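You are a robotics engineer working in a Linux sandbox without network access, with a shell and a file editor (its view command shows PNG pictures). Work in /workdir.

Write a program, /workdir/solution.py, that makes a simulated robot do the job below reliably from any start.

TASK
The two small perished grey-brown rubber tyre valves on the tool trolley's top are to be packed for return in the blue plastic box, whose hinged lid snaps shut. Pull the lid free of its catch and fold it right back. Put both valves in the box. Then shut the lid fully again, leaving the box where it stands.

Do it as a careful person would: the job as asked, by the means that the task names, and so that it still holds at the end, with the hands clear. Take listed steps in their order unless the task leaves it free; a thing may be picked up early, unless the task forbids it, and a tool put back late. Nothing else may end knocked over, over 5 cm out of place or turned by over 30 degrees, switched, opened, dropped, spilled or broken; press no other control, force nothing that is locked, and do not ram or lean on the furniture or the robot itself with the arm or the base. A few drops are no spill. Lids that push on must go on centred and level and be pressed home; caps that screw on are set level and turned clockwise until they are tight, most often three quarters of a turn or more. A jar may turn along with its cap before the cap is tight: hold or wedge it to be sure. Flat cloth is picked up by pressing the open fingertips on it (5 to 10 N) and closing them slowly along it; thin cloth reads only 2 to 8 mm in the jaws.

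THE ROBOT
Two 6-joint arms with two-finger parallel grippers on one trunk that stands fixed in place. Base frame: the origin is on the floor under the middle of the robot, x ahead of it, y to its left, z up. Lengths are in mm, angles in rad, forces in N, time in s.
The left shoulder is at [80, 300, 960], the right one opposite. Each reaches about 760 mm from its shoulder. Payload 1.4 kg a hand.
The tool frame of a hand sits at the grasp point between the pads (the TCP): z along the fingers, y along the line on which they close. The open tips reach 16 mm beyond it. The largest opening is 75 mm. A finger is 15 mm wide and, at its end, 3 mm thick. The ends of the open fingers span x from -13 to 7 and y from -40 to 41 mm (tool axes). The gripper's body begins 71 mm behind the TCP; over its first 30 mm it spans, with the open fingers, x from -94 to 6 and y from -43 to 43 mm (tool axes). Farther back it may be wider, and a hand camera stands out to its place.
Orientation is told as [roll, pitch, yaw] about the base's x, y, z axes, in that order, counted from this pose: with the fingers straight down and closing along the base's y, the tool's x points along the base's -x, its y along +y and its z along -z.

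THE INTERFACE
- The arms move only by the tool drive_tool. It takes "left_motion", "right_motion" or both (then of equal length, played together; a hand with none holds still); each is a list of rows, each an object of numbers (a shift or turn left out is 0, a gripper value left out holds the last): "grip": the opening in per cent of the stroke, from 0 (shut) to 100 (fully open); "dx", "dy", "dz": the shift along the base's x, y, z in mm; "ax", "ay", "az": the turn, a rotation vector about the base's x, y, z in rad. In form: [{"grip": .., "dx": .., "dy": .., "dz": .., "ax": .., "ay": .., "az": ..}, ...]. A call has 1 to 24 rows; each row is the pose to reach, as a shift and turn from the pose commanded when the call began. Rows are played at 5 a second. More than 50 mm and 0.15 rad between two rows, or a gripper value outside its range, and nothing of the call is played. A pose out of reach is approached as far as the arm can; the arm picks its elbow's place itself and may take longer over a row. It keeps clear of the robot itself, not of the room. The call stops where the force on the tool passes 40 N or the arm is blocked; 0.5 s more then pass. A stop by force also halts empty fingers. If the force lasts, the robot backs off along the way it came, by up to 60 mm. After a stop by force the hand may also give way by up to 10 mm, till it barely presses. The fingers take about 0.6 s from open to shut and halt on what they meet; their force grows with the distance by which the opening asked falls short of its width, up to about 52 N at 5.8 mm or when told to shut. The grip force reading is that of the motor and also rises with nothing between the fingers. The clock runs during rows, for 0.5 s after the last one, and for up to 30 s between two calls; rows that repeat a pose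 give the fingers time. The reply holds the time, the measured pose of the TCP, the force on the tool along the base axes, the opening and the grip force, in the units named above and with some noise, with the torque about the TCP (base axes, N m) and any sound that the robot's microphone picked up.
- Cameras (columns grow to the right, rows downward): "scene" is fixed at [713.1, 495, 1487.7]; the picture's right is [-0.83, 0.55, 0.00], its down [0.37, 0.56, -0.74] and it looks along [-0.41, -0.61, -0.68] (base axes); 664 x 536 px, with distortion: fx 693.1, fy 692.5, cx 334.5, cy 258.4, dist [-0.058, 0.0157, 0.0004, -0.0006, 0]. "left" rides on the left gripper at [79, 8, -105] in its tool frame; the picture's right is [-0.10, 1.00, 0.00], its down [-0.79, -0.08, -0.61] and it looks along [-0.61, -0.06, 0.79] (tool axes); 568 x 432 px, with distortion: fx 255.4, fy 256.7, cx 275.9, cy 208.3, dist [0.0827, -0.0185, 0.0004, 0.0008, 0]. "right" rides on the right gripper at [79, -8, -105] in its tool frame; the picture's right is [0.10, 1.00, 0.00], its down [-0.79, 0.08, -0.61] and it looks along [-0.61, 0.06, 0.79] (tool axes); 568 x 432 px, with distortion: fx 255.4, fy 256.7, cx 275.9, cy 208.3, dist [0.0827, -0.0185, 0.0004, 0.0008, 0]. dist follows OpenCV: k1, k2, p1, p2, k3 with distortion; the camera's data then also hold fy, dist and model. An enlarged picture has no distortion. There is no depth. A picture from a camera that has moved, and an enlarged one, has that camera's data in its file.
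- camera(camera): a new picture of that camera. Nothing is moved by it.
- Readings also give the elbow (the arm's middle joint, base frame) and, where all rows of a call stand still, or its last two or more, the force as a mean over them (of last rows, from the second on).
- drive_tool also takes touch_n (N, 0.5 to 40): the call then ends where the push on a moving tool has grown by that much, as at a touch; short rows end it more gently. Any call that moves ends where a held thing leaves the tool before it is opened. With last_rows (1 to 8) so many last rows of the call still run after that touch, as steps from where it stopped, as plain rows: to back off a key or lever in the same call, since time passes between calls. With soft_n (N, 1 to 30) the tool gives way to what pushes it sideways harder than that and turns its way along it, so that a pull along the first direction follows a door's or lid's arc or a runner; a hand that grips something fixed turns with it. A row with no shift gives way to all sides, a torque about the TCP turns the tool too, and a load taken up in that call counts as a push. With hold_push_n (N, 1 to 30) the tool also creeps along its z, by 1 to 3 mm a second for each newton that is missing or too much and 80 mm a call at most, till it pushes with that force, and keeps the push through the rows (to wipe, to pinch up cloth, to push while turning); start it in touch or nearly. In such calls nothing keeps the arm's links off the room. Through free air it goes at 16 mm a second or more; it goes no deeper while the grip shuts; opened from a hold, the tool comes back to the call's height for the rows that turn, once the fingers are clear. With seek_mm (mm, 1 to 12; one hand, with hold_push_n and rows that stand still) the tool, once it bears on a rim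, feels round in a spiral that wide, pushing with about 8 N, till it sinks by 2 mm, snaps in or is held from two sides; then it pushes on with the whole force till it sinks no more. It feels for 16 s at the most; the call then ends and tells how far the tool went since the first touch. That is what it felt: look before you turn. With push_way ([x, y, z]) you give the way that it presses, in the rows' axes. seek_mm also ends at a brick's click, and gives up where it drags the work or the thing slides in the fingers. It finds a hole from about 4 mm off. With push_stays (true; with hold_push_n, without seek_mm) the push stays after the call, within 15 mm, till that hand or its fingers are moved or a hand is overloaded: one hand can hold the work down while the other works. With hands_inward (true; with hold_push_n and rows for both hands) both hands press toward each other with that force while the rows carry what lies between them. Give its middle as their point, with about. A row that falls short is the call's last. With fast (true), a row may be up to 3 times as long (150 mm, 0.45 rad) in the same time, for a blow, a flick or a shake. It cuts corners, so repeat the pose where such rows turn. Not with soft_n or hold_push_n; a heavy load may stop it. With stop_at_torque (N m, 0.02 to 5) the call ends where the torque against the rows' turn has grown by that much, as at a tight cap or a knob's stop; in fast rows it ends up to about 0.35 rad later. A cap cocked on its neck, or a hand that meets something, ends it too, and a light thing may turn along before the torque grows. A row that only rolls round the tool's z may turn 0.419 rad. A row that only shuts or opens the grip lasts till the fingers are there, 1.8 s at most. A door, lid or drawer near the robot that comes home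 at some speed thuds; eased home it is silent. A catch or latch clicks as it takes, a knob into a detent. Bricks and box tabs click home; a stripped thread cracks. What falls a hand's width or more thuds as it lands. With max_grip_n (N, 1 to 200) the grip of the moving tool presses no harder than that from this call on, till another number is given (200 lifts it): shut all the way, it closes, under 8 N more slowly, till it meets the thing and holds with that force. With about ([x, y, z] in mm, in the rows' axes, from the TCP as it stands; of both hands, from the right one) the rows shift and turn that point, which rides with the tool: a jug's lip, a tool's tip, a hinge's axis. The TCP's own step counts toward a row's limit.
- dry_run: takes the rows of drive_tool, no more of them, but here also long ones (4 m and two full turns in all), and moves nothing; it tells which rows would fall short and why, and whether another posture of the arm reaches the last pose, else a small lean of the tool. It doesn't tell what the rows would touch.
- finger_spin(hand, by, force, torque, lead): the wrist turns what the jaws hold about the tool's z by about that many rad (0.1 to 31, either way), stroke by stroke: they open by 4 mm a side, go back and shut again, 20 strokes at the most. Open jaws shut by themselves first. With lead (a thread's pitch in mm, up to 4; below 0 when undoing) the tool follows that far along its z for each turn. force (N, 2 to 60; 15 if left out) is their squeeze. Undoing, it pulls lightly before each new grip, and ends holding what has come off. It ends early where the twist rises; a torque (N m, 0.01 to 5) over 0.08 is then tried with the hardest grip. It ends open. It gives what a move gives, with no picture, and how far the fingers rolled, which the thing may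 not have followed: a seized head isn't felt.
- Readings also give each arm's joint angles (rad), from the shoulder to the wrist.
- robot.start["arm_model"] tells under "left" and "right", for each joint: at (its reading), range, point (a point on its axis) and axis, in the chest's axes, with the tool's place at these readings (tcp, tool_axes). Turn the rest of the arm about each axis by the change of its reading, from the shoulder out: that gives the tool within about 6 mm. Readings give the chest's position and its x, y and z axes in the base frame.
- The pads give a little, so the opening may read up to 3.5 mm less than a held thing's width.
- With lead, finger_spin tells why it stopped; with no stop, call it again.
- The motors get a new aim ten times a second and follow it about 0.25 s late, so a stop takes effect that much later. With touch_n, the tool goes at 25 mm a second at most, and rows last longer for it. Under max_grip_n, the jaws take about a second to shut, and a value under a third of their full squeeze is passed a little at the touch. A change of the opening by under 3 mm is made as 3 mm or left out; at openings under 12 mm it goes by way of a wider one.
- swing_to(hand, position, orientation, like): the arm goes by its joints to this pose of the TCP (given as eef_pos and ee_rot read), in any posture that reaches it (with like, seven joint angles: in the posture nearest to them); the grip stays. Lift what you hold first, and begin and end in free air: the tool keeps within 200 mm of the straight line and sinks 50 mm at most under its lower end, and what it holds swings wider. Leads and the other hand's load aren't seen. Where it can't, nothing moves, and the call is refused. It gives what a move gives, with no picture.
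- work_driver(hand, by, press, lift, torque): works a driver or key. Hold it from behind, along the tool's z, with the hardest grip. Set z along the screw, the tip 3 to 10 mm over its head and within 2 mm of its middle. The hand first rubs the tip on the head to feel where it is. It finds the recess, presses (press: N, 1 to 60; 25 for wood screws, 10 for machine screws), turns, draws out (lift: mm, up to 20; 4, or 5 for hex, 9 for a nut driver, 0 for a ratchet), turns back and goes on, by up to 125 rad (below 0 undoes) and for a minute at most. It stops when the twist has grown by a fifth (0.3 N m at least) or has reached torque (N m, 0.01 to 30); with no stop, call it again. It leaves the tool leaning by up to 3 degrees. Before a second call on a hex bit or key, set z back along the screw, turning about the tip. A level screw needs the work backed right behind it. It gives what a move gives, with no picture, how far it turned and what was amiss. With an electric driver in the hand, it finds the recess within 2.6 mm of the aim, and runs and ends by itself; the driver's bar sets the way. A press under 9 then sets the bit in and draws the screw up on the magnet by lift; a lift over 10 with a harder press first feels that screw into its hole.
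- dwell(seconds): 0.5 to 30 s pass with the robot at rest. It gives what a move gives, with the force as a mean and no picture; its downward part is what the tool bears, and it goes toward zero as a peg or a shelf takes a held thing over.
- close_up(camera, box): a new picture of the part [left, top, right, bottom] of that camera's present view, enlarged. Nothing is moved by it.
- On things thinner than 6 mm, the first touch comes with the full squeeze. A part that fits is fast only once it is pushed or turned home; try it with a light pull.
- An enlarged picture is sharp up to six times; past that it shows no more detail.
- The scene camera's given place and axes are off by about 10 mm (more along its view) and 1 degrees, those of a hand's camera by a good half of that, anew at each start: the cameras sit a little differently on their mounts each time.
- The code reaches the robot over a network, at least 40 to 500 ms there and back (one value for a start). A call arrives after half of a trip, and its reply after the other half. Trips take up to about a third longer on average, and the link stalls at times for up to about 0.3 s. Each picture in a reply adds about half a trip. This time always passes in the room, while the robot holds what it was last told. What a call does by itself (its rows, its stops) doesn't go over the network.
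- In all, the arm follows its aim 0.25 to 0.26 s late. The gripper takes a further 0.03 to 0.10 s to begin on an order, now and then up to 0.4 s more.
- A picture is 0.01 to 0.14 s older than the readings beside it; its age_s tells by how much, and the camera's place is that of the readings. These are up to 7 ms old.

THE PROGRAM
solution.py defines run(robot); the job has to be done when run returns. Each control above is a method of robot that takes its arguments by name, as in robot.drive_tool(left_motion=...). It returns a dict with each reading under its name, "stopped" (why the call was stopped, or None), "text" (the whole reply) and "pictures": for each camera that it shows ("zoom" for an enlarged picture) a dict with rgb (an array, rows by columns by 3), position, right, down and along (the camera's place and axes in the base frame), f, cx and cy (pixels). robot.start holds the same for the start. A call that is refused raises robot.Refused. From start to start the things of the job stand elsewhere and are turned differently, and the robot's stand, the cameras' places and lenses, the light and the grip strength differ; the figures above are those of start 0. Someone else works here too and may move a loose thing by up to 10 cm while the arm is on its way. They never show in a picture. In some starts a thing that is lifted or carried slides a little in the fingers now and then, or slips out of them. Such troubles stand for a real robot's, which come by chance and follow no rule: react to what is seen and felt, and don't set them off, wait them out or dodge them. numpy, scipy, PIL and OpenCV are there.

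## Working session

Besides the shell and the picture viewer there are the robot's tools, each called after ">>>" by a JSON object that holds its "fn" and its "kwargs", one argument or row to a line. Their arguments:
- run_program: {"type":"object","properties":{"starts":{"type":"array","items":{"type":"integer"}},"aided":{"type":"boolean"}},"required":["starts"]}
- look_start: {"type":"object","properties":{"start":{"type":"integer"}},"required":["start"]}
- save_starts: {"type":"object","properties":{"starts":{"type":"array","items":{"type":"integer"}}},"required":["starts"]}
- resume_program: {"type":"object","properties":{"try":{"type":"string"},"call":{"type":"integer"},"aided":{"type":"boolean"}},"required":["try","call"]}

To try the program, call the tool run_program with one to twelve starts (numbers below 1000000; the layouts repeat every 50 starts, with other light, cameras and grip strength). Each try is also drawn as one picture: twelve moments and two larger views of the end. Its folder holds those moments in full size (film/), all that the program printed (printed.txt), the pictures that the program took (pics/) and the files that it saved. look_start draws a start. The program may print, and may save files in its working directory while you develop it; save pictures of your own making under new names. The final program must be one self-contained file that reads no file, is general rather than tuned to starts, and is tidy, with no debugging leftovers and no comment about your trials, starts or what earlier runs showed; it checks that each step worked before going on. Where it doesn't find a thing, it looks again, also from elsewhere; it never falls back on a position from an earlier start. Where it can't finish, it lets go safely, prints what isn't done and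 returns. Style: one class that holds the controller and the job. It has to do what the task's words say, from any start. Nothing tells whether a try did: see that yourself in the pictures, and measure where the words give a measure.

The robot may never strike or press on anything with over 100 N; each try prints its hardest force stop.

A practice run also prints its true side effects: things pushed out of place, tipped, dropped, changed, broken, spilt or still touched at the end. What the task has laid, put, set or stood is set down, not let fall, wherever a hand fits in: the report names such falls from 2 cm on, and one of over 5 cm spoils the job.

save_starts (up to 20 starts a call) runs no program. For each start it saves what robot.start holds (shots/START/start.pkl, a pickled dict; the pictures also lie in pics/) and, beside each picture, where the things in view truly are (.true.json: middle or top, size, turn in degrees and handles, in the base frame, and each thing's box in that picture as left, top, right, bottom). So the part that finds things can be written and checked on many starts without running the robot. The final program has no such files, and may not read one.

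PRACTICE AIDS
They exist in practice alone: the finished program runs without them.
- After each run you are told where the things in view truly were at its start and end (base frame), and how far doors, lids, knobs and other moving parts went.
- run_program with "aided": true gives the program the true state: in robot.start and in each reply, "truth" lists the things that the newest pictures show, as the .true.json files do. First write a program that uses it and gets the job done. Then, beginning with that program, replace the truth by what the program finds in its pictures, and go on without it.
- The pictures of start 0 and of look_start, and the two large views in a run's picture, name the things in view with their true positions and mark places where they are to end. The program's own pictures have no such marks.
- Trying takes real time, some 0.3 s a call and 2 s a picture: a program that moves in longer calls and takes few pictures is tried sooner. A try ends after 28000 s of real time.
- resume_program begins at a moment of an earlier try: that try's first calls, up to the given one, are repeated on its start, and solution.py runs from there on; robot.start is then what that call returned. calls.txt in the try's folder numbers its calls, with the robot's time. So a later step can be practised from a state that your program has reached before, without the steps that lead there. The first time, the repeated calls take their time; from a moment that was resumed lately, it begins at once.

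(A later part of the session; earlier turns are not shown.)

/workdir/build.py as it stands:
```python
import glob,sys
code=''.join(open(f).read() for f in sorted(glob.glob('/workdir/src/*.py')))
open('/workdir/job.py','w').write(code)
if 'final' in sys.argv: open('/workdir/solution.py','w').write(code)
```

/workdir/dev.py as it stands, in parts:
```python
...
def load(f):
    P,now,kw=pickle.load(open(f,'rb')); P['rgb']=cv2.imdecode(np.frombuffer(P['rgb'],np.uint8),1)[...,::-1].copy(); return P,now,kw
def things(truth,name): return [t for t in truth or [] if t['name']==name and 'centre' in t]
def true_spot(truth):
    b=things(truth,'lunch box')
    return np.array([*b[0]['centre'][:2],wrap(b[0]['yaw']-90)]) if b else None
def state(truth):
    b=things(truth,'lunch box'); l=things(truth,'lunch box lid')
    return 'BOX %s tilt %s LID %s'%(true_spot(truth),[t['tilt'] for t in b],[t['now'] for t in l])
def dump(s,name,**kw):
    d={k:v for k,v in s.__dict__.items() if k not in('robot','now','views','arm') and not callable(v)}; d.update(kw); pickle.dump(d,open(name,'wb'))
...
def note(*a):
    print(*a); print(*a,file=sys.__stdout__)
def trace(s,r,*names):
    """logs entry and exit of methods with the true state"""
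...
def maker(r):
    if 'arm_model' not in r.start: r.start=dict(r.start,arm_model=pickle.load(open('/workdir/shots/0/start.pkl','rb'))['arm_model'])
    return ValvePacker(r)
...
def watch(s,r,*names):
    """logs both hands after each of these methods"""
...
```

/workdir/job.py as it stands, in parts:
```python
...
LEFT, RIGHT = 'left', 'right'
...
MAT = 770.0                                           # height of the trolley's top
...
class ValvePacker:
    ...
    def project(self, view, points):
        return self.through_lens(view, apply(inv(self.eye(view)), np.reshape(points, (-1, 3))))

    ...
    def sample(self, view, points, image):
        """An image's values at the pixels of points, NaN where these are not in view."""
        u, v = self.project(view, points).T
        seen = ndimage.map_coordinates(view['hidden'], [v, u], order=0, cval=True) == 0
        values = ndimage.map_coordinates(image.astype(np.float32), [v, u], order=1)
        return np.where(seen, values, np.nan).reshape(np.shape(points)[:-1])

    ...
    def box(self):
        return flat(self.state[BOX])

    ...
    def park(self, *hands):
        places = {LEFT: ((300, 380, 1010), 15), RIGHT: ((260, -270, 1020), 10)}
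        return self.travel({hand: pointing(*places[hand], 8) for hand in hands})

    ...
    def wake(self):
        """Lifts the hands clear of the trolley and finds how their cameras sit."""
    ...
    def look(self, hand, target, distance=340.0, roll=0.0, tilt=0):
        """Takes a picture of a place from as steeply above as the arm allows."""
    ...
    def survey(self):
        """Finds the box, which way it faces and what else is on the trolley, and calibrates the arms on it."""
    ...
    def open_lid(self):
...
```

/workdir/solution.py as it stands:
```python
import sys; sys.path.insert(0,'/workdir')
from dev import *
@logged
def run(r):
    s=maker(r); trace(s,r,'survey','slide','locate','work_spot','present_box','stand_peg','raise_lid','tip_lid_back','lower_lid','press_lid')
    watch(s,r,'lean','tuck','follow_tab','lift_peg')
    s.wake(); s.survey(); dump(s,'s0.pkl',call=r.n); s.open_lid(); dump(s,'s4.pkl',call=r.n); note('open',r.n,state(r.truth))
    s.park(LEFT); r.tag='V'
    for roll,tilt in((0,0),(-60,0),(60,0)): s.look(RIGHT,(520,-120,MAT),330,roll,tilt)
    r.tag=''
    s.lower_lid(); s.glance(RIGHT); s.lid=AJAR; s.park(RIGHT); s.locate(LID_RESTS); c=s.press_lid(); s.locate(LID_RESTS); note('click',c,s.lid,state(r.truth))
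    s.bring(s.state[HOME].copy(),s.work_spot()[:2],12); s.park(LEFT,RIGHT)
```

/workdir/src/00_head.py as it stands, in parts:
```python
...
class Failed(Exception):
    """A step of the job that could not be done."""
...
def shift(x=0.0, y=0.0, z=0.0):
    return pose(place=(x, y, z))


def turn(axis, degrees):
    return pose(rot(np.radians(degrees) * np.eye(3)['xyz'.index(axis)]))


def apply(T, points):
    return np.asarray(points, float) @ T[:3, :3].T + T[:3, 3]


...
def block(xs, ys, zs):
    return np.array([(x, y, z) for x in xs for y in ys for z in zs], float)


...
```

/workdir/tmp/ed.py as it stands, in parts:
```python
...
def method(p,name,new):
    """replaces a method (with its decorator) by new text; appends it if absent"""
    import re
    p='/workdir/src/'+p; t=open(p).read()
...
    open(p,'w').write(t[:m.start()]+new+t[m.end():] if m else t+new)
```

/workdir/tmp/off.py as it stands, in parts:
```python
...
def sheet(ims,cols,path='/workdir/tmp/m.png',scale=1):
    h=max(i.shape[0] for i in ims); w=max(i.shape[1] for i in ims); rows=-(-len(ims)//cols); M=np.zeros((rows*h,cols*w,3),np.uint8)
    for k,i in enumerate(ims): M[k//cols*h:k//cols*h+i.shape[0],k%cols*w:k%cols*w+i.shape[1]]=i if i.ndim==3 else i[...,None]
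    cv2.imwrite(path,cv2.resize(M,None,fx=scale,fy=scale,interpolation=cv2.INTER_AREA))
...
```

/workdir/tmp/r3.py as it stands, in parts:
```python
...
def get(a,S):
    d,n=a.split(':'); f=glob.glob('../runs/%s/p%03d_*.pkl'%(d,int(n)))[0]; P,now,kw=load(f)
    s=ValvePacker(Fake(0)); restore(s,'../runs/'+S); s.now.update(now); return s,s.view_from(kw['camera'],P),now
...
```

```bash
cd /workdir/tmp; for f in lg.sh smoke.py off.py g2.py r3.py r4.py ed.py; do echo "== $f"; cat $f; done; ls ../runs | tail -30; ls ../shots | head -60
```

```text
== lg.sh
#!/bin/bash
sed -E 's/R tip//; s/gap 0.0//; s/\.0,/,/g; s/ +/ /g; s/\[ /[/g; s/\. / /g; s/\.\]/]/g; s/\| L tip/|L/; s/est err/err/; s/ -> \|/ |/; s/-> True/ok/; s/ True / /' /workdir/runs/$1/log.txt | cut -c1-${W:-175}
== smoke.py
"""runs solution.py against a kinematic stand-in: catches coding errors only"""
from off import *
import gc,runpy,job
class Sim:
    Refused=RuntimeError
    def __init__(r,n):
        r.start=Fake(n).start; r.k=ValvePacker(r); r.now={k:v for k,v in r.start.items() if k not in('pictures','arm_model')}; r.k.now=r.now
        r.all=[t for f in glob.glob(f'/workdir/shots/{n}/pics/*.true.json') for t in json.load(open(f))['things']]; r.spot=true_spot(r.all)
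        r.valves=[np.array(p) for p in sorted({tuple(t['centre'][:2]) for t in things(r.all,'perished snap-in valve')})]; r.t=r.valves[-1]+(50,145)
        r.mount={h:r.k.view_from(h,r.start['pictures'][h])['mount'] for h in(LEFT,RIGHT)}; r.start=dict(r.start,truth=r.all); r.now['clock']=0; r.s=None; r.held=None
    def ctl(r):
        if r.s is None: r.s=[o for o in gc.get_objects() if type(o).__name__=='ValvePacker' and o is not r.k][-1]
        return r.s
    def reply(r,**k): return dict(r.now,stopped=None,text='',truth=r.all,**k)
    def dwell(r,seconds): return r.reply()
    def drive_tool(r,left_motion=None,right_motion=None,**kw):
        text=''
        for h,rows in((LEFT,left_motion),(RIGHT,right_motion)):
            if not rows: continue
            assert len(rows)<=24; A=r.k.reading(h); last=A; q=r.k.joints(h)
            for row in rows:
                T=moved(A,np.array([row.get(k,0) for k in('dx','dy','dz','ax','ay','az')])); e=twist(last,T); last=T
                assert norm(e[:3])<=50 and norm(e[3:])<=.15,e
                q,miss=r.k.solve(h,T,None,q,0)
                if miss>3: print('   short',h,round(miss))
            r.now[h+'_eef_pos']=T[:3,3]; r.now[h+'_ee_rot']=Rotation.from_matrix(T[:3,:3]@np.diag([-1,1,-1.])).as_euler('xyz'); r.now[h+'_joint angles']=np.insert(q,2,0)
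            if 'grip' in row:
                assert 0<=row['grip']<=100; g=row['grip']*.75; tip=apply(T,(0,0,9))
                if h==RIGHT:
                    if r.held is None and g<5 and r.now[h+'_finger_gap']>20: r.held=next((i for i,v in enumerate(r.valves) if norm(tip-(*v,MAT+8))<25),None)
                    if r.held is not None and g>16: r.valves[r.held]=tip[:2]; r.held=None
                    if r.held is not None: g=13
                r.now[h+'_finger_gap']=g
            r.now['clock']+=len(rows)*.2
        return r.reply()
    def camera(r,camera):
        s=r.ctl(); k=r.k; P=dict(r.start['pictures'][camera]); E=k.reading(camera)@r.mount[camera]
        P.update(position=E[:3,3],right=E[:3,0],down=E[:3,1],along=E[:3,2]); v=k.view_from(camera,P); im=np.full(P['rgb'].shape,170,np.uint8)
        xy=k.on_plane(v,np.argwhere(np.ones(im.shape[:2]))[:,::-1],0)[:,:2].reshape(*im.shape[:2],2); im[(abs(xy-r.t)<(212,347)).all(2)]=50
        if s.touched and np.diag(s.spread)[BOX].max()>100: r.spot=s.state[BOX].copy()
        im[k.box_pixels(v,flat(r.spot),s.lid or 0)]=(90,135,220)
        for i,p in enumerate(r.valves):
            if i==r.held or (beside_box(apply(inv(flat(r.spot)),(*p,0)))<0 and (s.lid or 0)<90): continue
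            im[k.cover(v,[apply(flat((*p,40))@turn('z',90),rod(0,8,8,(-14,18)))])]=(140,128,105); im[k.cover(v,[apply(flat((*p,40))@turn('z',90),rod(0,8,4,(-26,-14)))])]=(70,95,50)
        P['rgb']=cv2.GaussianBlur(im,(0,0),.6); return dict(pictures={camera:P},text='',truth=r.all)
os.makedirs('/workdir/tmp/smoke',exist_ok=True); os.chdir('/workdir/tmp/smoke')
runpy.run_path('/workdir/solution.py')['run'](Sim(int(sys.argv[1])))
== off.py
import sys; sys.path.insert(0,'/workdir')
from dev import *
class Fake:
    Refused=RuntimeError
    def __init__(s,n=0): s.start=pickle.load(open(f'/workdir/shots/{n}/start.pkl','rb'))
import glob,json,os,time
def start_of(d):
    """robot.start stand-in for a run folder"""
    n=int(d.split('start')[-1])%50; return Fake(n)
def scene_of(f):
    d=os.path.dirname(f); s=ValvePacker(start_of(d)); P,now,kw=load(f); s.now.update(now)
    return s,s.view_from(kw['camera'],P),now
def draw(s,view,B,edge=None,lid=0,k=1):
    im=cv2.resize(view['rgb'][...,::-1],None,fx=k,fy=k,interpolation=cv2.INTER_CUBIC)
    for p in box_parts(lid):
        u=s.project(view,apply(B,p)); h=cv2.convexHull(np.clip((u+.5)*k*16-8,-1e5,1e5).astype(np.int32)); cv2.polylines(im,[h],True,(0,255,255),1,cv2.LINE_AA,4)
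    for u in edge if edge is not None else []: cv2.circle(im,tuple(np.round((u+.5)*k-.5).astype(int).tolist()),0,(0,0,255),-1)
    return im
def sheet(ims,cols,path='/workdir/tmp/m.png',scale=1):
    h=max(i.shape[0] for i in ims); w=max(i.shape[1] for i in ims); rows=-(-len(ims)//cols); M=np.zeros((rows*h,cols*w,3),np.uint8)
    for k,i in enumerate(ims): M[k//cols*h:k//cols*h+i.shape[0],k%cols*w:k%cols*w+i.shape[1]]=i if i.ndim==3 else i[...,None]
    cv2.imwrite(path,cv2.resize(M,None,fx=scale,fy=scale,interpolation=cv2.INTER_AREA))
def label(im,t): im=np.ascontiguousarray(im); cv2.putText(im,str(t),(4,20),0,0.6,(0,255,0),2); return im
def views_of(d,s=None):
    s=s or ValvePacker(start_of(d)); V=[]
    for f in sorted(glob.glob(d+'/p*.pkl')):
        P,now,kw=load(f)
        if kw['camera']=='scene' or 'box' in kw: continue
        s.now.update(now); v=s.view_from(kw['camera'],P); v['truth']=now.get('truth'); v['file']=f; V.append(v)
    return s,V
== g2.py
from off import *
ims=[]
for a in sys.argv[1:]:
    d,n=a.split(':'); f=glob.glob('../runs/%s/p%03d_*.pkl'%(d,int(n)))[0]; P,now,kw=load(f); im=P['rgb'][...,::-1]
    if os.environ.get('CROP'): im=cv2.resize(im[110:250,220:360],None,fx=3,fy=3,interpolation=cv2.INTER_CUBIC)
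    else: im=cv2.resize(im,None,fx=.75,fy=.75,interpolation=cv2.INTER_AREA)
    ims.append(label(im,a[-8:]))
sheet(ims,4)
== r3.py
from off import *
def get(a,S):
    d,n=a.split(':'); f=glob.glob('../runs/%s/p%03d_*.pkl'%(d,int(n)))[0]; P,now,kw=load(f)
    s=ValvePacker(Fake(0)); restore(s,'../runs/'+S); s.now.update(now); return s,s.view_from(kw['camera'],P),now
if __name__=='__main__':
  for a in '050_start78:27 050_start78:24 050_start78:22 050_start78:43 047_start78:21 047_start78:25 049_start78:22 049_start78:24 048_start78:37'.split():
    s,v,now=get(a,'050_start78/s3.pkl'); s.state[BOX]=true_spot(now['truth'])+(0,4,0); s.jostled(5); out=[]
    for ang in(0,2.6,6,9,12,15,18,21,24):
        q=s.explain(v,ang,learn=False); out.append('%.2f/%.2f'%(q,v['close']))
    print(a,state(now['truth'])[-22:],*out)
  s,v,now=get('050_start78:37','050_start78/s3.pkl'); s.jostled(15)
  for ang in(0,2.6,55,62,70,78,85,105):
    t=time.time(); q=s.explain(v,ang,learn=False); print(ang,'%.2f/%.2f'%(q,v['close']),end='; ')
  print(time.time()-t)
== r4.py
from r3 import *
for a,S in [(a,'051_start75/s0.pkl') for a in('051_start75:39','051_start75:76','051_start75:102','051_start75:32','051_start75:69')]+[(a,'051_start57/s4.pkl') for a in('051_start57:63','051_start57:98')]+[(a,'050_start78/s3.pkl') for a in('050_start78:43','050_start78:8','049_start78:8')]:
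    try: s,v,now=get(a,S)
    except IndexError: print(a,'-'); continue
    if 'arm' : ts=true_spot(now['truth'])
    out=[]
    for e in((0,0,0),(0,8,0),(0,-8,3)):
        s.state[BOX]=ts+e; out.append(s.seam(v))
    print(a,state(now['truth'])[-12:],out,s.tips(ts))
== ed.py
def edit(p,*pairs):
    p='/workdir/src/'+p; t=open(p).read()
    for a,b in pairs:
        assert t.count(a)==1,(p,t.count(a),a); t=t.replace(a,b)
    open(p,'w').write(t)
def method(p,name,new):
    """replaces a method (with its decorator) by new text; appends it if absent"""
    import re
    p='/workdir/src/'+p; t=open(p).read()
    m=re.search(r'(    @staticmethod\n)?    def %s\(.*?\n\n(?=    (def |@|# ---)|\Z|\ndef )'%name,t,re.S)
    new=new.strip('\n')+'\n\n' if new.strip() else ''
    open(p,'w').write(t[:m.start()]+new+t[m.end():] if m else t+new)
037_start109
037_start110
037_start113
037_start116
037_start122
037_start129
038_start150
038_start153
038_start155
038_start159
038_start166
039_start57
039_start60
039_start63
039_start79
040_start57
041_start57
042_start57
043_start57
043_start75
043_start78
044_start78
045_start78
046_start78
047_start78
048_start78
049_start78
050_start78
051_start57
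051_start75
0
1
10
11
12
13
14
15
16
17
18
19
2
20
21
22
23
24
25
26
27
28
29
3
4
5
6
7
8
9
```

```bash
cd /workdir/tmp; python g2.py 051_start75:39 051_start57:63 050_start78:8 051_start75:32 051_start75:76 051_start75:102 050_start78:43 051_start57:98; ls ../runs/051_start57 | tr '\n' ' '
```

```text
calls.txt drives.pkl film film.png log.txt p002_l.pkl p003_r.pkl p005_l.pkl p006_r.pkl p009_l.pkl p012_l.pkl p014_l.pkl p016_l.pkl p018_l.pkl p020_l.pkl p022_l.pkl p025_r.pkl p027_r.pkl p029_r.pkl p031_l.pkl p032_r.pkl p035_l.pkl p036_r.pkl p038_l.pkl p039_r.pkl p042_l.pkl p043_r.pkl p045_l.pkl p046_r.pkl p048_l.pkl p049_r.pkl p051_l.pkl p052_r.pkl p054_l.pkl p055_r.pkl p057_l.pkl p058_r.pkl p063_r.pkl p079_r.pkl p085_l.pkl p088_rV.pkl p090_rV.pkl p092_rV.pkl p098_r.pkl p102_l.pkl p110_l.pkl p112_l.pkl p113_r.pkl p116_l.pkl p117_r.pkl p119_l.pkl p120_r.pkl p123_l.pkl p124_r.pkl p126_l.pkl p127_r.pkl p130_l.pkl p131_r.pkl pics printed.txt s0.pkl s4.pkl solution.py 
```

View /workdir/tmp/m.png

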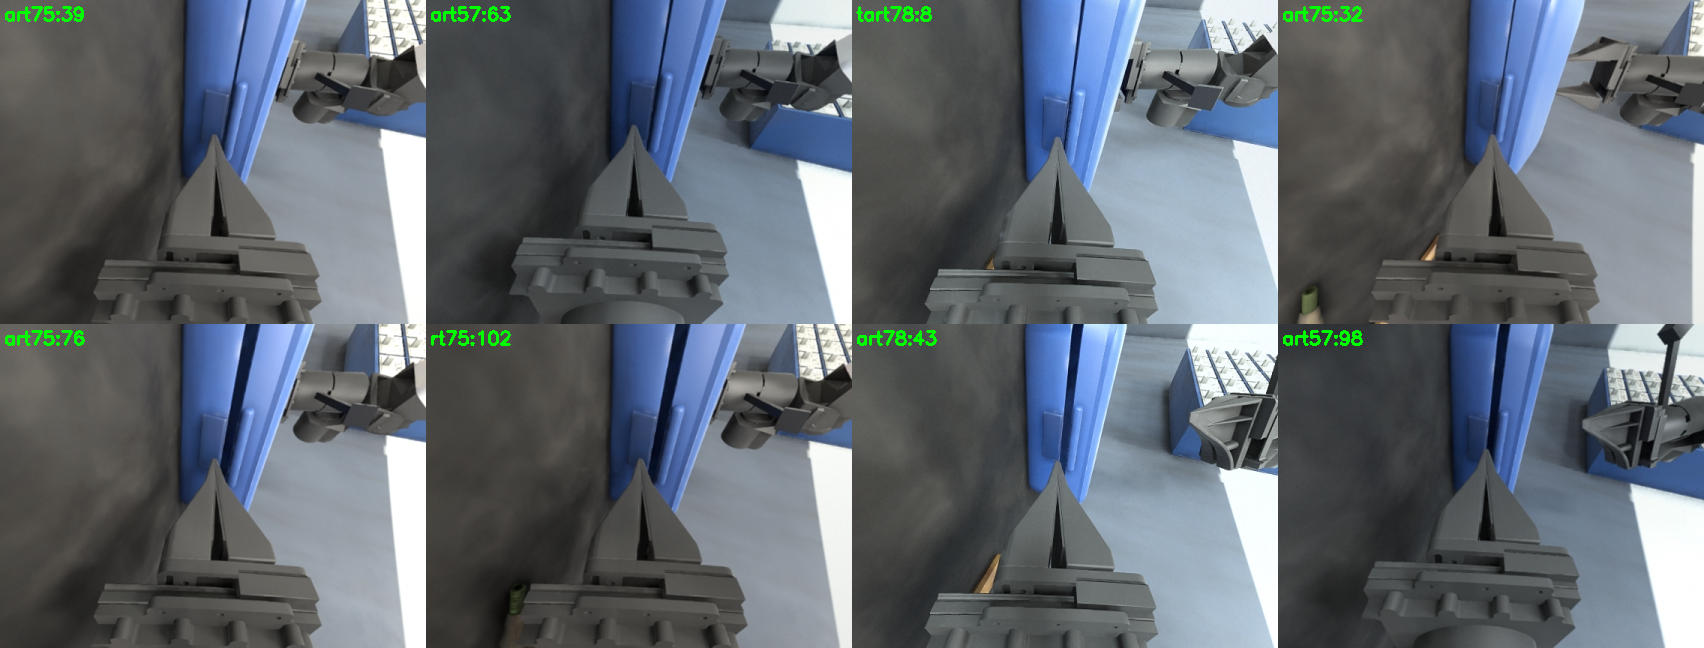

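```bash
cd /workdir/tmp; cat > r5.py <<'E'
from r3 import *
ims=[]
for a,S in [('051_start75:39','051_start75/s0.pkl'),('051_start75:76','051_start75/s0.pkl'),('051_start57:98','051_start57/s4.pkl')]:
    s,v,now=get(a,S); s.state[BOX]=true_spot(now['truth']); im=v['rgb'][...,::-1].copy(); im[v['hidden']]//=2
    for u in s.project(v,apply(s.box(),block((69.4,),np.r_[-74:-40:4, 42:76:4],(28,44,66)))): cv2.circle(im,u.astype(int).tolist(),1,(0,0,255),-1)
    print(apply(inv(s.box()),s.eye(v)[:3,3]))
    ims.append(im)
sheet(ims,3,scale=.7)
E
python r5.py
```

```text
[203.6 -75.3  67.6]
[202.  -76.1  67.4]
[234.1 -75.6  88.6]
```

View /workdir/tmp/m.png

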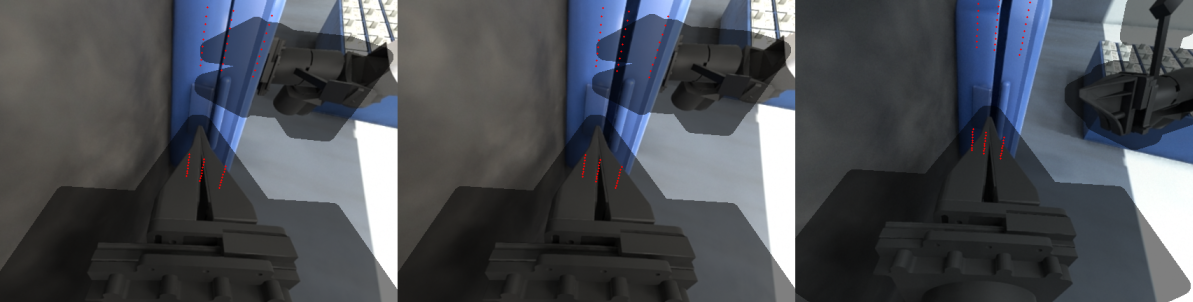

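```bash
cd /workdir/tmp; python - <<'E'
from ed import *
method('50_lid.py','seam','''
    def seam(self, view):
        """The width of the dark gap between box and lid in a view of the box's front."""
        heights, places = np.arange(28, 66, 0.25), np.arange(-72, -40, 4)
        points = apply(self.box(), block((69.4,), places, heights)).reshape(len(places), -1, 3)
        lines = self.sample(dict(view, hidden=np.zeros_like(view['hidden'])), points, view['rgb'][..., 2])
        lines = lines[np.isfinite(lines).all(1)]
        if len(lines) < 2:
            raise Failed("the lid's seam could not be seen")
        walls = np.minimum(np.median(lines[:, :40], axis=1), np.median(lines[:, -32:], axis=1))
        return 0.25 * np.median((lines < 0.65 * walls[:, None]).sum(1))
''')
E
cd ..; python build.py; cd tmp; python r4.py
```

```text
051_start75:39 ] LID [-0.0] [np.float64(1.75), np.float64(1.75), np.float64(1.5)] [84.3  2.7 37.1]
051_start75:76 0] LID [2.6] [np.float64(7.5), np.float64(8.0), np.float64(6.875)] [82.7  2.3 38.3]
051_start75:102 0] LID [2.6] [np.float64(7.5), np.float64(8.0), np.float64(6.75)] [83.7  5.4 35.6]
051_start75:32 ] LID [-0.0] [np.float64(1.0), np.float64(1.25), np.float64(1.0)] [118.1  -0.   62.9]
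051_start75:69 0] LID [2.6] [np.float64(7.0), np.float64(7.5), np.float64(6.25)] [113.8  -1.9  64.1]
051_start57:63 ] LID [-0.0] [np.float64(1.5), np.float64(1.5), np.float64(1.5)] [88.5 18.7 35.8]
051_start57:98 0] LID [2.6] [np.float64(7.25), np.float64(7.5), np.float64(6.625)] [111.8   1.   57.3]
050_start78:43 0] LID [2.6] [np.float64(7.75), np.float64(8.25), np.float64(7.25)] [132.4  -1.3  58.3]
050_start78:8 ] LID [-0.0] [np.float64(1.75), np.float64(1.75), np.float64(1.5)] [89.4  5.3 41.3]
049_start78:8 ] LID [-0.0] [np.float64(1.75), np.float64(1.875), np.float64(1.625)] [90.4  3.8 37.9]
```

```bash
cd /workdir/tmp; python - <<'E'
from off import *
ims=[]
for n in (88,90,92):
    P,now,kw=load('../runs/051_start57/p%03d_rV.pkl'%n); ims.append(P['rgb'][...,::-1])
sheet(ims,3)
print([ {k:(np.round(v,1).tolist() if not isinstance(v,str) else v) for k,v in t.items() if k!='handles'} for t in things(now['truth'],'perished snap-in valve')])
print([t for t in now['truth'] if 'valve' in t['name']][0])
E
```

```text
[{'name': 'perished snap-in valve', 'centre': [523.0, -100.0, 779.0], 'size': [18.0, 44.0, 18.0], 'yaw': -133.0, 'tilt': 0, 'foot_top_z': [770.0, 788.0]}, {'name': 'perished snap-in valve', 'centre': [523.0, -149.0, 779.0], 'size': [18.0, 44.0, 18.0], 'yaw': -172.0, 'tilt': 0, 'foot_top_z': [770.0, 788.0]}]
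{'name': 'perished snap-in valve', 'centre': [523.0, -100.0, 779.0], 'size': [18.0, 44.0, 18.0], 'yaw': -133.0, 'tilt': 0, 'foot_top_z': [770.0, 788.0]}
```

View /workdir/tmp/m.png

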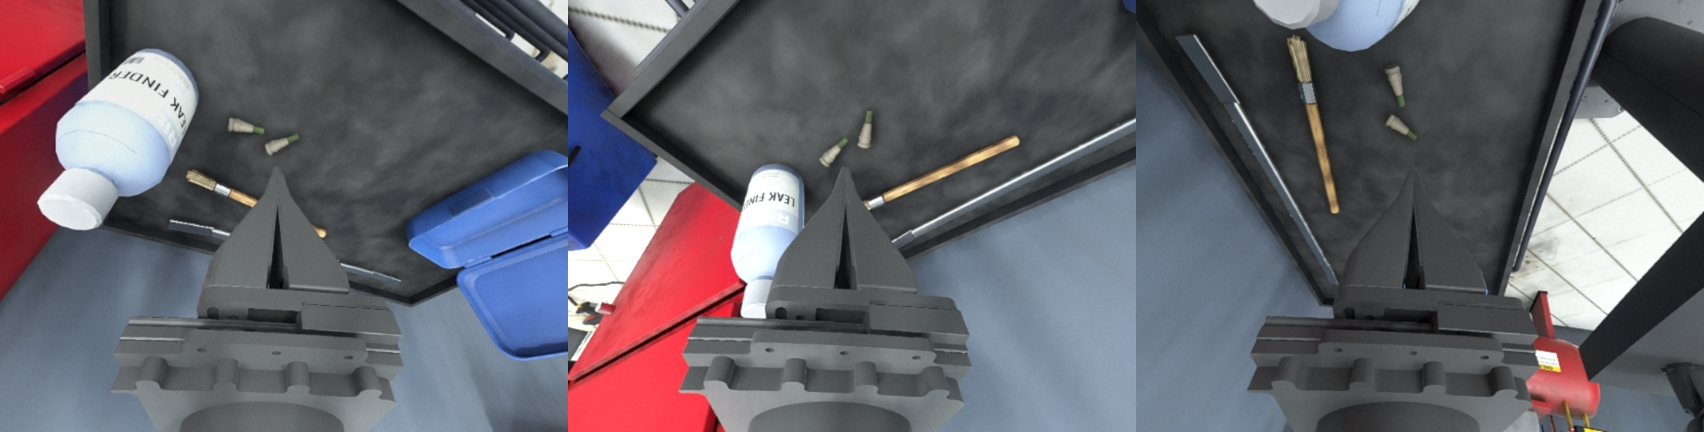

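```bash
cd /workdir; cat > solution.py <<'E'
import sys; sys.path.insert(0,'/workdir')
from dev import *
@logged
def run(r):
    s=maker(r); trace(s,r,'survey','slide','locate','work_spot','present_box','stand_peg','face_seam','spring_catch','slip_under','raise_lid','tip_lid_back','lower_lid','press_lid')
    watch(s,r,'lean','slip_under','lift_peg')
    s.wake(); s.survey(); dump(s,'s0.pkl',call=r.n); s.open_lid(); dump(s,'s4.pkl',call=r.n); note('open',r.n,state(r.truth))
    s.park(LEFT); r.tag='V'
    for roll,tilt,d in((0,0,330),(-60,0,330),(60,0,330),(0,0,260)): s.look(RIGHT,(520,-120,MAT),d,roll,tilt)
    r.tag=''; dump(s,'s5.pkl',call=r.n)
E
cd tmp; sed -i 's/s\.touched/s.outset/' smoke.py; timeout 500 python smoke.py 25 | tail; cat smoke/log.txt | cut -c1-150 | tail -15
```

```text
open 65 BOX [ 461.  170. -110.] tilt [0, 0, 0] LID [-0.0, -0.0, -0.0]
47 lean [0.0, 83.0, 90.0, 6.0]  R tip [22.4 -2.9 79.9] th 89 gap 0.0 F [ 0.2 -0.3 -0.8] | L tip [ -82.1  -61.2 -141.5] F [ 0.3  0.2 -0.1] BOX [ 461.  
48 lean [0.0, 80.0, 90.0, 11.0]  R tip [13.1 -6.2 67. ] th 88 gap 0.0 F [ 0.2 -0.3 -0.8] | L tip [ -70.4  -64.7 -139.4] F [ 0.3  0.2 -0.1] BOX [ 461. 
[49 t57] spring_catch['.', 30] ->  | est err [ 5.  30.1 -0.1] sd [9.6 9.3 2.2] | BOX [ 461.  170. -110.] tilt [0, 0, 0] LID [-0.0, -0.0, -0.0]
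[51 t57] face_seam[] -> False | est err [-2.5  7.  -0.6] sd [8.4 7.4 0.8] | BOX [ 461.  170. -110.] tilt [0, 0, 0] LID [-0.0, -0.0, -0.0]
54 lean [0, 44, 74, 3]  R tip [50.5  0.2 51.8] th 75 gap 0.0 F [ 0.2 -0.3 -0.8] | L tip [ -88.6  -60.8 -142.7] F [ 0.3  0.2 -0.1] BOX [ 461.  170. -11
55 lean [-2, 52, 78, 6]  R tip [39.5 -0.6 62.8] th 80 gap 0.0 F [ 0.2 -0.3 -0.8] | L tip [ -80.8  -63.  -141.5] F [ 0.3  0.2 -0.1] BOX [ 461.  170. -1
56 lean [-3, 66, 84, 7]  R tip [28.5 -2.2 69.8] th 84 gap 0.0 F [ 0.2 -0.3 -0.8] | L tip [ -78.2  -63.8 -141.1] F [ 0.3  0.2 -0.1] BOX [ 461.  170. -1
57 lean [0.0, 83.0, 90.0, 6.0]  R tip [22.6 -2.8 79.9] th 89 gap 0.0 F [ 0.2 -0.3 -0.8] | L tip [ -80.8  -63.  -141.5] F [ 0.3  0.2 -0.1] BOX [ 461.  
58 lean [0.0, 80.0, 90.0, 11.0]  R tip [13.5 -6.  66.9] th 87 gap 0.0 F [ 0.2 -0.3 -0.8] | L tip [ -69.1  -66.6 -139.4] F [ 0.3  0.2 -0.1] BOX [ 461. 
[59 t67] spring_catch['.', 33] ->  | est err [ 6.3 30.4 -0.6] sd [10.3  9.5  2.2] | BOX [ 461.  170. -110.] tilt [0, 0, 0] LID [-0.0, -0.0, -0.0]
[61 t68] face_seam[] -> False | est err [ 7.4 33.8  0.2] sd [9.4 7.5 1.5] | BOX [ 461.  170. -110.] tilt [0, 0, 0] LID [-0.0, -0.0, -0.0]
62 lift_peg   R tip [98.6 -1.1 44.9] th 72 gap 0.0 F [ 0.2 -0.3 -0.8] | L tip [-111.5    0.1  247.5] F [ 0.3  0.2 -0.1] BOX [ 461.  170. -110.] tilt [
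[62 t70] raise_lid[] ->  | est err [ 7.4 33.8  0.2] sd [15.2 14.2  4.3] | BOX [ 461.  170. -110.] tilt [0, 0, 0] LID [-0.0, -0.0, -0.0]
[65 t76] locate[(105.0, 0.0, 2.6, 60.0, 66.0, 72.0, 78.0, 85.0)] ->  | est err [ 4.  42.4  0.3] sd [9.8 9.5 0.5] | BOX [ 461.  170. -110.] tilt [0, 0,
open 65 BOX [ 461.  170. -110.] tilt [0, 0, 0] LID [-0.0, -0.0, -0.0]
```

>>> {"fn": "run_program", "kwargs": {
  "starts": [75,78],
  "aided": true
}}

```text
start 75: the program ran to its end; ended at 130 s after 72 calls; force stops 0; side effects: none; picture: runs/052_start75/film.png
truly, at the start (base frame, mm): lunch box lid middle [460.0, 167.0, 837.0], turned to -0.0 degrees (shut 0.0, open 105.0); perished snap-in valve middle [473.0, -100.0, 779.0], turned -133.0 degrees; perished snap-in valve middle [473.0, -149.0, 779.0], turned -172.0 degrees; leak finder bottle middle [470.0, -245.0, 865.0], turned -110.0 degrees; lunch box middle [461.0, 170.0, 791.0], turned -20.0 degrees; sockets drawer middle [438.0, 45.0, 676.0], slid to 0.0 (shut 0.0, open 349.0); fire hose nozzle middle [620.0, -465.0, 975.0], turned -90.0 degrees; paste brush middle [593.0, -73.0, 778.0], turned -98.0 degrees; spanners drawer middle [438.0, 45.0, 601.0], slid to 0.0 (shut 0.0, open 349.0); long tyre lever middle [690.0, 45.0, 777.0], turned -88.0 degrees
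truly, at the end (base frame, mm): lunch box lid middle [500.0, 284.0, 880.0], turned to 105.0 degrees (shut 0.0, open 105.0); perished snap-in valve middle [473.0, -100.0, 779.0], turned -133.0 degrees; lunch box top [465.0, 178.0, 774.0], turned -18.0 degrees; perished snap-in valve middle [473.0, -149.0, 779.0], turned -172.0 degrees; leak finder bottle middle [470.0, -245.0, 865.0], turned -110.0 degrees; paste brush middle [593.0, -73.0, 778.0], turned -98.0 degrees; fire hose nozzle middle [620.0, -465.0, 975.0], turned -90.0 degrees; long tyre lever middle [690.0, 45.0, 777.0], turned -88.0 degrees; lunch box middle [465.0, 178.0, 792.0], turned -18.0 degrees; sockets drawer middle [438.0, 45.0, 676.0], slid to 0.0 (shut 0.0, open 349.0); spanners drawer middle [438.0, 45.0, 601.0], slid to 0.0 (shut 0.0, open 349.0)
truly, parts that move: lunch box lid turns from 0 (shut) to 105 (open) degrees: -0 at the start, -0 to 105 on the way, 105 at the end; sockets drawer slides from 0 (shut) to 349 (open) mm: 0 at the start, 0 to 0 on the way, 0 at the end; spanners drawer slides from 0 (shut) to 349 (open) mm: 0 at the start, 0 to 0 on the way, 0 at the end; fire hose door turns from 0 (shut) to 70 (open) degrees: 0 at the start, 0 to 0 on the way, 0 at the end; valves drawer slides from 0 (shut) to 349 (open) mm: 0 at the start, 0 to 0 on the way, 0 at the end; air tools drawer slides from 0 (shut) to 349 (open) mm: 0 at the start, 0 to 0 on the way, 0 at the end; found parts drawer slides from 0 (shut) to 120 (open) mm: 0 at the start, 0 to 0 on the way, 0 at the end
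open 64 BOX [ 465.  178. -108.] tilt [0] LID [105.0]

start 78: the program ran to its end; ended at 152 s after 82 calls; force stops 0; side effects: none; picture: runs/052_start78/film.png
truly, at the start (base frame, mm): lunch box lid middle [525.0, 114.0, 837.0], turned to -0.0 degrees (shut 0.0, open 105.0); perished snap-in valve middle [473.0, -150.0, 779.0], turned -133.0 degrees; perished snap-in valve middle [473.0, -199.0, 779.0], turned -172.0 degrees; leak finder bottle middle [470.0, -295.0, 865.0], turned -110.0 degrees; lunch box middle [525.0, 117.0, 791.0], turned 5.0 degrees; paste brush middle [593.0, -123.0, 778.0], turned -98.0 degrees; sockets drawer middle [438.0, -5.0, 676.0], slid to 0.0 (shut 0.0, open 349.0); spanners drawer middle [438.0, -5.0, 601.0], slid to 0.0 (shut 0.0, open 349.0); long tyre lever middle [690.0, -5.0, 777.0], turned -88.0 degrees
truly, at the end (base frame, mm): lunch box lid middle [551.0, 240.0, 880.0], turned to 105.0 degrees (shut 0.0, open 105.0); perished snap-in valve middle [473.0, -150.0, 779.0], turned -133.0 degrees; lunch box top [528.0, 131.0, 774.0], turned -11.0 degrees; perished snap-in valve middle [473.0, -199.0, 779.0], turned -172.0 degrees; paste brush middle [593.0, -123.0, 778.0], turned -98.0 degrees; leak finder bottle middle [470.0, -295.0, 865.0], turned -110.0 degrees; sockets drawer middle [438.0, -5.0, 676.0], slid to 0.0 (shut 0.0, open 349.0); long tyre lever middle [690.0, -5.0, 777.0], turned -88.0 degrees; lunch box middle [528.0, 131.0, 792.0], turned -11.0 degrees; spanners drawer middle [438.0, -5.0, 601.0], slid to 0.0 (shut 0.0, open 349.0); fire hose nozzle middle [620.0, -515.0, 975.0], turned -90.0 degrees; valves drawer middle [431.0, -5.0, 510.0], slid to 0.0 (shut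 0.0, open 349.0); fitting trolley middle [523.0, -5.0, 395.0], turned -90.0 degrees
truly, parts that move: lunch box lid turns from 0 (shut) to 105 (open) degrees: -0 at the start, -0 to 105 on the way, 105 at the end; sockets drawer slides from 0 (shut) to 349 (open) mm: 0 at the start, 0 to 0 on the way, 0 at the end; spanners drawer slides from 0 (shut) to 349 (open) mm: 0 at the start, 0 to 0 on the way, 0 at the end; found parts drawer slides from 0 (shut) to 120 (open) mm: 0 at the start, 0 to 0 on the way, 0 at the end; green air seal drawer slides from 0 (shut) to 120 (open) mm: -0 at the start, -0 to -0 on the way, -0 at the end; purple hub ring drawer slides from 0 (shut) to 120 (open) mm: 0 at the start, 0 to 0 on the way, 0 at the end; old nuts drawer slides from 0 (shut) to 120 (open) mm: 0 at the start, 0 to 0 on the way, 0 at the end; black wheel nut drawer slides from 0 (shut) to 120 (open) mm: 0 at the start, 0 to 0 on the way, 0 at the end
open 73 BOX [ 528.  131. -101.] tilt [0] LID [105.0]
```

```bash
cd /workdir/tmp; ./lg.sh 052_start75; ./lg.sh 052_start78
```

```text
[29 t51] survey[] | err [0.8 3.2 0.9] sd [6.3 6.4 1.4] | BOX [461 170 -110] tilt [0] LID [-0.0]
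[29 t51] present_box[] | err [0.8 3.2 0.9] sd [6.3 6.4 1.4] | BOX [461 170 -110] tilt [0] LID [-0.0]
[34 t62] stand_peg[] | err [1.1 2.8 0.5] sd [7 6.9 1.2] | BOX [461 170 -110] tilt [0] LID [-0.0]
[36 t63] face_seam[] -> False | err [2.1 5.6 0.2] sd [6.9 6.5 0.9] | BOX [461 170 -110] tilt [0] LID [-0.0]
40 lean [0, 44, 74, 3] [59.8 -0.7 48.5] th 74 F [1.3 0.8 1.7] |L [-70.7 -3.6 -1.3] F [-3.4 1.3 25.3] BOX [465 178 -108] tilt [3] LID [-0.0]
41 lean [-2, 52, 78, 6] [55.7 -0.2 58.5] th 79 F [6.1 -2.8 3.1] |L [-70.1 -4.9 -0.8] F [-4.1 0.8 22.5] BOX [465 179 -108] tilt [8] LID [-0.0]
42 lean [-3, 66, 84, 7] [52.7 -0.3 64.6] th 83 F [7.4 -1.7 3.4] |L [-70.1 -4.8 -0.9] F [-2.2 -2 23.9] BOX [466 180 -108] tilt [11] LID [-0.0]
43 lean [0, 83, 90, 6.0] [52.2 -1 72.5] th 88 F [2.8 0.1 1.6] |L [-69.8 -4.7 -0.8] F [-4.1 -3.8 25.2] BOX [465 180 -109] tilt [12] LID [0.0]
44 lean [0, 83, 90, 9.0] [51.8 -0.7 72.5] th 88 F [8.3 -0.7 2.2] |L [-68.4 -6.6 -2.1] F [-6.9 2.5 24.7] BOX [465 180 -109] tilt [12] LID [0.0]
45 lean [0, 84, 90, 19.0] [50.9 -1.7 72.3] th 88 F [14.4 -0.7 0.5] |L [-67.1 -6 -1 ] F [-10.3 0.9 22.1] BOX [465 180 -109] tilt [12] LID [0.0]
46 lean [0, 84, 90, 31.0] [49.2 -2 71.3] th 87 F [26.6 0.5 3.6] |L [-64.6 -6.9 0 ] F [-14.8 -0.6 20.7] BOX [466 181 -108] tilt [12] LID [0.0]
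47 lean [0, 85, 90, 34.0] [48.4 -1.3 71.4] th 87 F [30.9 -0.4 6.2] |L [-63.7 -7 -0.1] F [-18.7 2.2 21.2] BOX [467 181 -108] tilt [12] LID [0.0]
48 lean [0, 79, 90, 34.0] [46.7 -0.1 82.7] th 90 gap 23.5 F [33.1 0.1 8 ] |L [-65.3 -6.8 -0 ] F [-17.1 -1.4 20.3] BOX [468 182 -107] tilt [12] LID [2.6]
49 lean [12, 39, 70, 0] [56.4 0.9 48.6] th 72 gap 24.1 F [3 1.3 0.5] |L [-77.6 -3.3 -1.1] F [-3.1 -0.7 23.1] BOX [467 183 -108] tilt [0] LID [2.5]
[50 t86] spring_catch['.', 30] | err [-1.3 0.7 -1.8] sd [9.1 8.8 2.2] | BOX [467 182 -108] tilt [0] LID [2.6]
[52 t87] face_seam[] ok | err [1.2 3.2 -0.9] sd [7.1 6.5 1 ] | BOX [467 182 -108] tilt [0] LID [2.6]
[58 t97] slip_under[] ok | err [2.2 5.2 -0.9] sd [7.1 6.5 1 ] | BOX [466 180 -108] tilt [0] LID [3.3]
58 slip_under [40.2 -1.3 74 ] th 80 gap 49.9 F [2.4 -1.2 -2.1] |L [-64.4 -3 -0.9] F [-1.4 0.8 22.9] BOX [466 180 -108] tilt [0] LID [3.3]
59 lift_peg [40.2 -1.4 74 ] th 80 gap 49.9 F [2 -0.2 -2.4] |L [-136.2 -1.4 247.1] F [-2.1 3.9 2.3] BOX [465 178 -108] tilt [0] LID [3.4]
[61 t106] raise_lid[] | err [3.2 7.2 -0.9] sd [13.9 13.7 4.1] | BOX [465 178 -108] tilt [0] LID [105.0]
[64 t114] locate[(105, 0, 2.6, 60, 66, 72, 78, 85.0)] | err [3 5.8 -0.4] sd [9.4 9.1 0.6] | BOX [465 178 -108] tilt [0] LID [105.0]
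open 64 BOX [465 178 -108] tilt [0] LID [105.0]
[29 t52] survey[] | err [2.5 -1.1 1 ] sd [6.7 6.7 0.9] | BOX [525 117 -85] tilt [0] LID [-0.0]
[29 t52] work_spot[] -> [530 120 -108] | err [2.5 -1.1 1 ] sd [6.7 6.7 0.9] | BOX [525 117 -85] tilt [0] LID [-0.0]
[36 t67] slide[(180, 0), '.'] | err [3.3 -0.9 -0.1] sd [6.1 6 0.8] | BOX [522 123 -105] tilt [0] LID [-0.0]
[36 t67] present_box[] | err [3.3 -0.9 -0.1] sd [6.1 6 0.8] | BOX [522 123 -105] tilt [0] LID [-0.0]
[43 t80] stand_peg[] | err [3.2 -0.7 0.2] sd [6.6 6.6 1.1] | BOX [522 123 -105] tilt [0] LID [-0.0]
[45 t81] face_seam[] -> False | err [3.9 1.8 0.6] sd [6.6 6.2 0.9] | BOX [522 123 -105] tilt [0] LID [-0.0]
51 lean [0, 44, 74, 3] [57.7 1.8 49.5] th 74 F [4 -1.2 3.3] |L [-64.2 -28.2 -4.7] F [-3.3 -1.7 25.9] BOX [526 130 -103] tilt [7] LID [-0.0]
52 lean [-2, 52, 78, 6] [53.6 2.2 57.9] th 79 F [4.3 -0 1.8] |L [-63.9 -27.9 -3.9] F [-3.5 0.8 23.6] BOX [527 131 -102] tilt [11] LID [-0.0]
53 lean [-3, 66, 84, 7] [52.2 1.7 59 ] th 83 F [10.7 -2.4 3.3] |L [-63.8 -28.2 -4.1] F [-5.6 2.1 23.7] BOX [527 131 -102] tilt [11] LID [-0.0]
54 lean [0, 83, 90, 6.0] [51 1.4 73.7] th 89 F [6 -2.8 1.7] |L [-63.8 -28.2 -4 ] F [-5.5 2.9 23.7] BOX [526 131 -103] tilt [16] LID [-0.0]
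55 lean [0, 83, 90, 7.0] [49.6 1.8 78.3] th 89 F [3.6 1.8 -1.5] |L [-63.7 -28 -3.9] F [-3.5 -2.1 22.4] BOX [526 131 -103] tilt [18] LID [-0.0]
56 lean [0, 80, 90, 20.0] [46.2 2.1 73.2] th 89 F [19.1 -1.1 6.8] |L [-61.2 -29.5 -4.3] F [-12 1.9 22.5] BOX [528 132 -101] tilt [16] LID [-0.0]
57 lean [0, 80, 90, 28.0] [43.4 2.3 76 ] th 89 F [25.2 0.2 6.6] |L [-58.8 -29.2 -5 ] F [-16.8 0.2 24.4] BOX [529 133 -101] tilt [17] LID [-0.0]
58 lean [0, 78, 90, 32.0] [40.9 3.1 78.4] th 90 F [29.7 -0.9 10.3] |L [-58.5 -27.5 -2.5] F [-17.4 -1.8 21.1] BOX [530 133 -100] tilt [19] LID [-0.0]
59 lean [0, 72, 90, 32.0] [40.7 4.3 74.2] th 90 gap 24.0 F [33.1 0.1 8.7] |L [-60.2 -29.1 -4.3] F [-19 -4.1 23.7] BOX [531 136 -100] tilt [14] LID [4.9]
60 lean [12, 39, 70, 0] [52.8 2.6 45.8] th 70 gap 24.0 F [1.2 1.1 -0.2] |L [-70 -28.5 -4.2] F [-2.2 -1 23.6] BOX [529 132 -101] tilt [0] LID [9.0]
[61 t107] spring_catch['.', 30] | err [-0.3 3.7 -3.4] sd [8.9 8.6 2.2] | BOX [529 132 -101] tilt [0] LID [2.9]
[63 t108] face_seam[] ok | err [6.3 -0.4 -0.1] sd [6.4 6.1 0.8] | BOX [529 132 -101] tilt [0] LID [2.6]
[67 t116] slip_under[] ok | err [6.3 -0.4 -0.1] sd [6.4 6.1 0.8] | BOX [529 132 -101] tilt [0] LID [4.0]
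67 slip_under [40.3 0.2 74.5] th 80 gap 50.1 F [1.2 -1.3 -1 ] |L [-63.1 -32.3 -4.3] F [-2.3 -1.6 23.5] BOX [529 132 -101] tilt [0] LID [4.0]
68 lift_peg [40.3 0.2 74.5] th 80 gap 50.1 F [2.1 -1 -1.6] |L [-131.6 -1.1 251.6] F [0.8 1.9 0.5] BOX [528 131 -101] tilt [0] LID [3.9]
[70 t126] raise_lid[] | err [7.3 0.6 -0.1] sd [13.6 13.5 4.1] | BOX [528 131 -101] tilt [0] LID [105.0]
[73 t134] locate[(105, 0, 2.6, 60, 66, 72, 78, 85.0)] | err [4.6 -2.5 -0.6] sd [8.8 8.7 0.6] | BOX [528 131 -101] tilt [0] LID [105.0]
open 73 BOX [528 131 -101] tilt [0] LID [105.0]
```

```bash
cd /workdir/tmp; cat > v1.py <<'E'
from r3 import *
ims=[]
for d in ('052_start75','052_start78'):
  for f in sorted(glob.glob('../runs/%s/p*rV.pkl'%d)):
    n=int(os.path.basename(f)[1:4]); s,v,now=get('%s:%d'%(d,n),d+'/s5.pkl')
    c=np.mean([t['centre'] for t in things(now['truth'],'perished snap-in valve')],0); u=s.project(v,c)[0].astype(int)
    im=cv2.getRectSubPix(np.ascontiguousarray(v['rgb'][...,::-1]),(100,100),tuple(map(float,u))); im=cv2.resize(im,None,fx=4,fy=4,interpolation=cv2.INTER_CUBIC)
    for t in things(now['truth'],'perished snap-in valve'):
        T=shift(*t['centre'])@turn('z',t['yaw'])
        for p in s.project(v,apply(T,[(0,-22,0),(0,0,0),(0,22,0)])): cv2.circle(im,((p-u+50)*4).astype(int).tolist(),2,(0,0,255),-1)
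    ims.append(im); print(n,s.eye(v)[:3,3])
sheet(ims,4)
E
python v1.py
```

```text
67 [ 381.3 -187.2 1062. ]
69 [ 385.5  -74.8 1067.2]
71 [ 474.1 -247.1 1073. ]
72 [ 474.1 -247.1 1073. ]
76 [ 373.2 -184.5 1054.8]
78 [ 383.3  -69.8 1064.4]
80 [ 473.4 -247.  1063. ]
82 [ 405.3 -169.   997.3]
```

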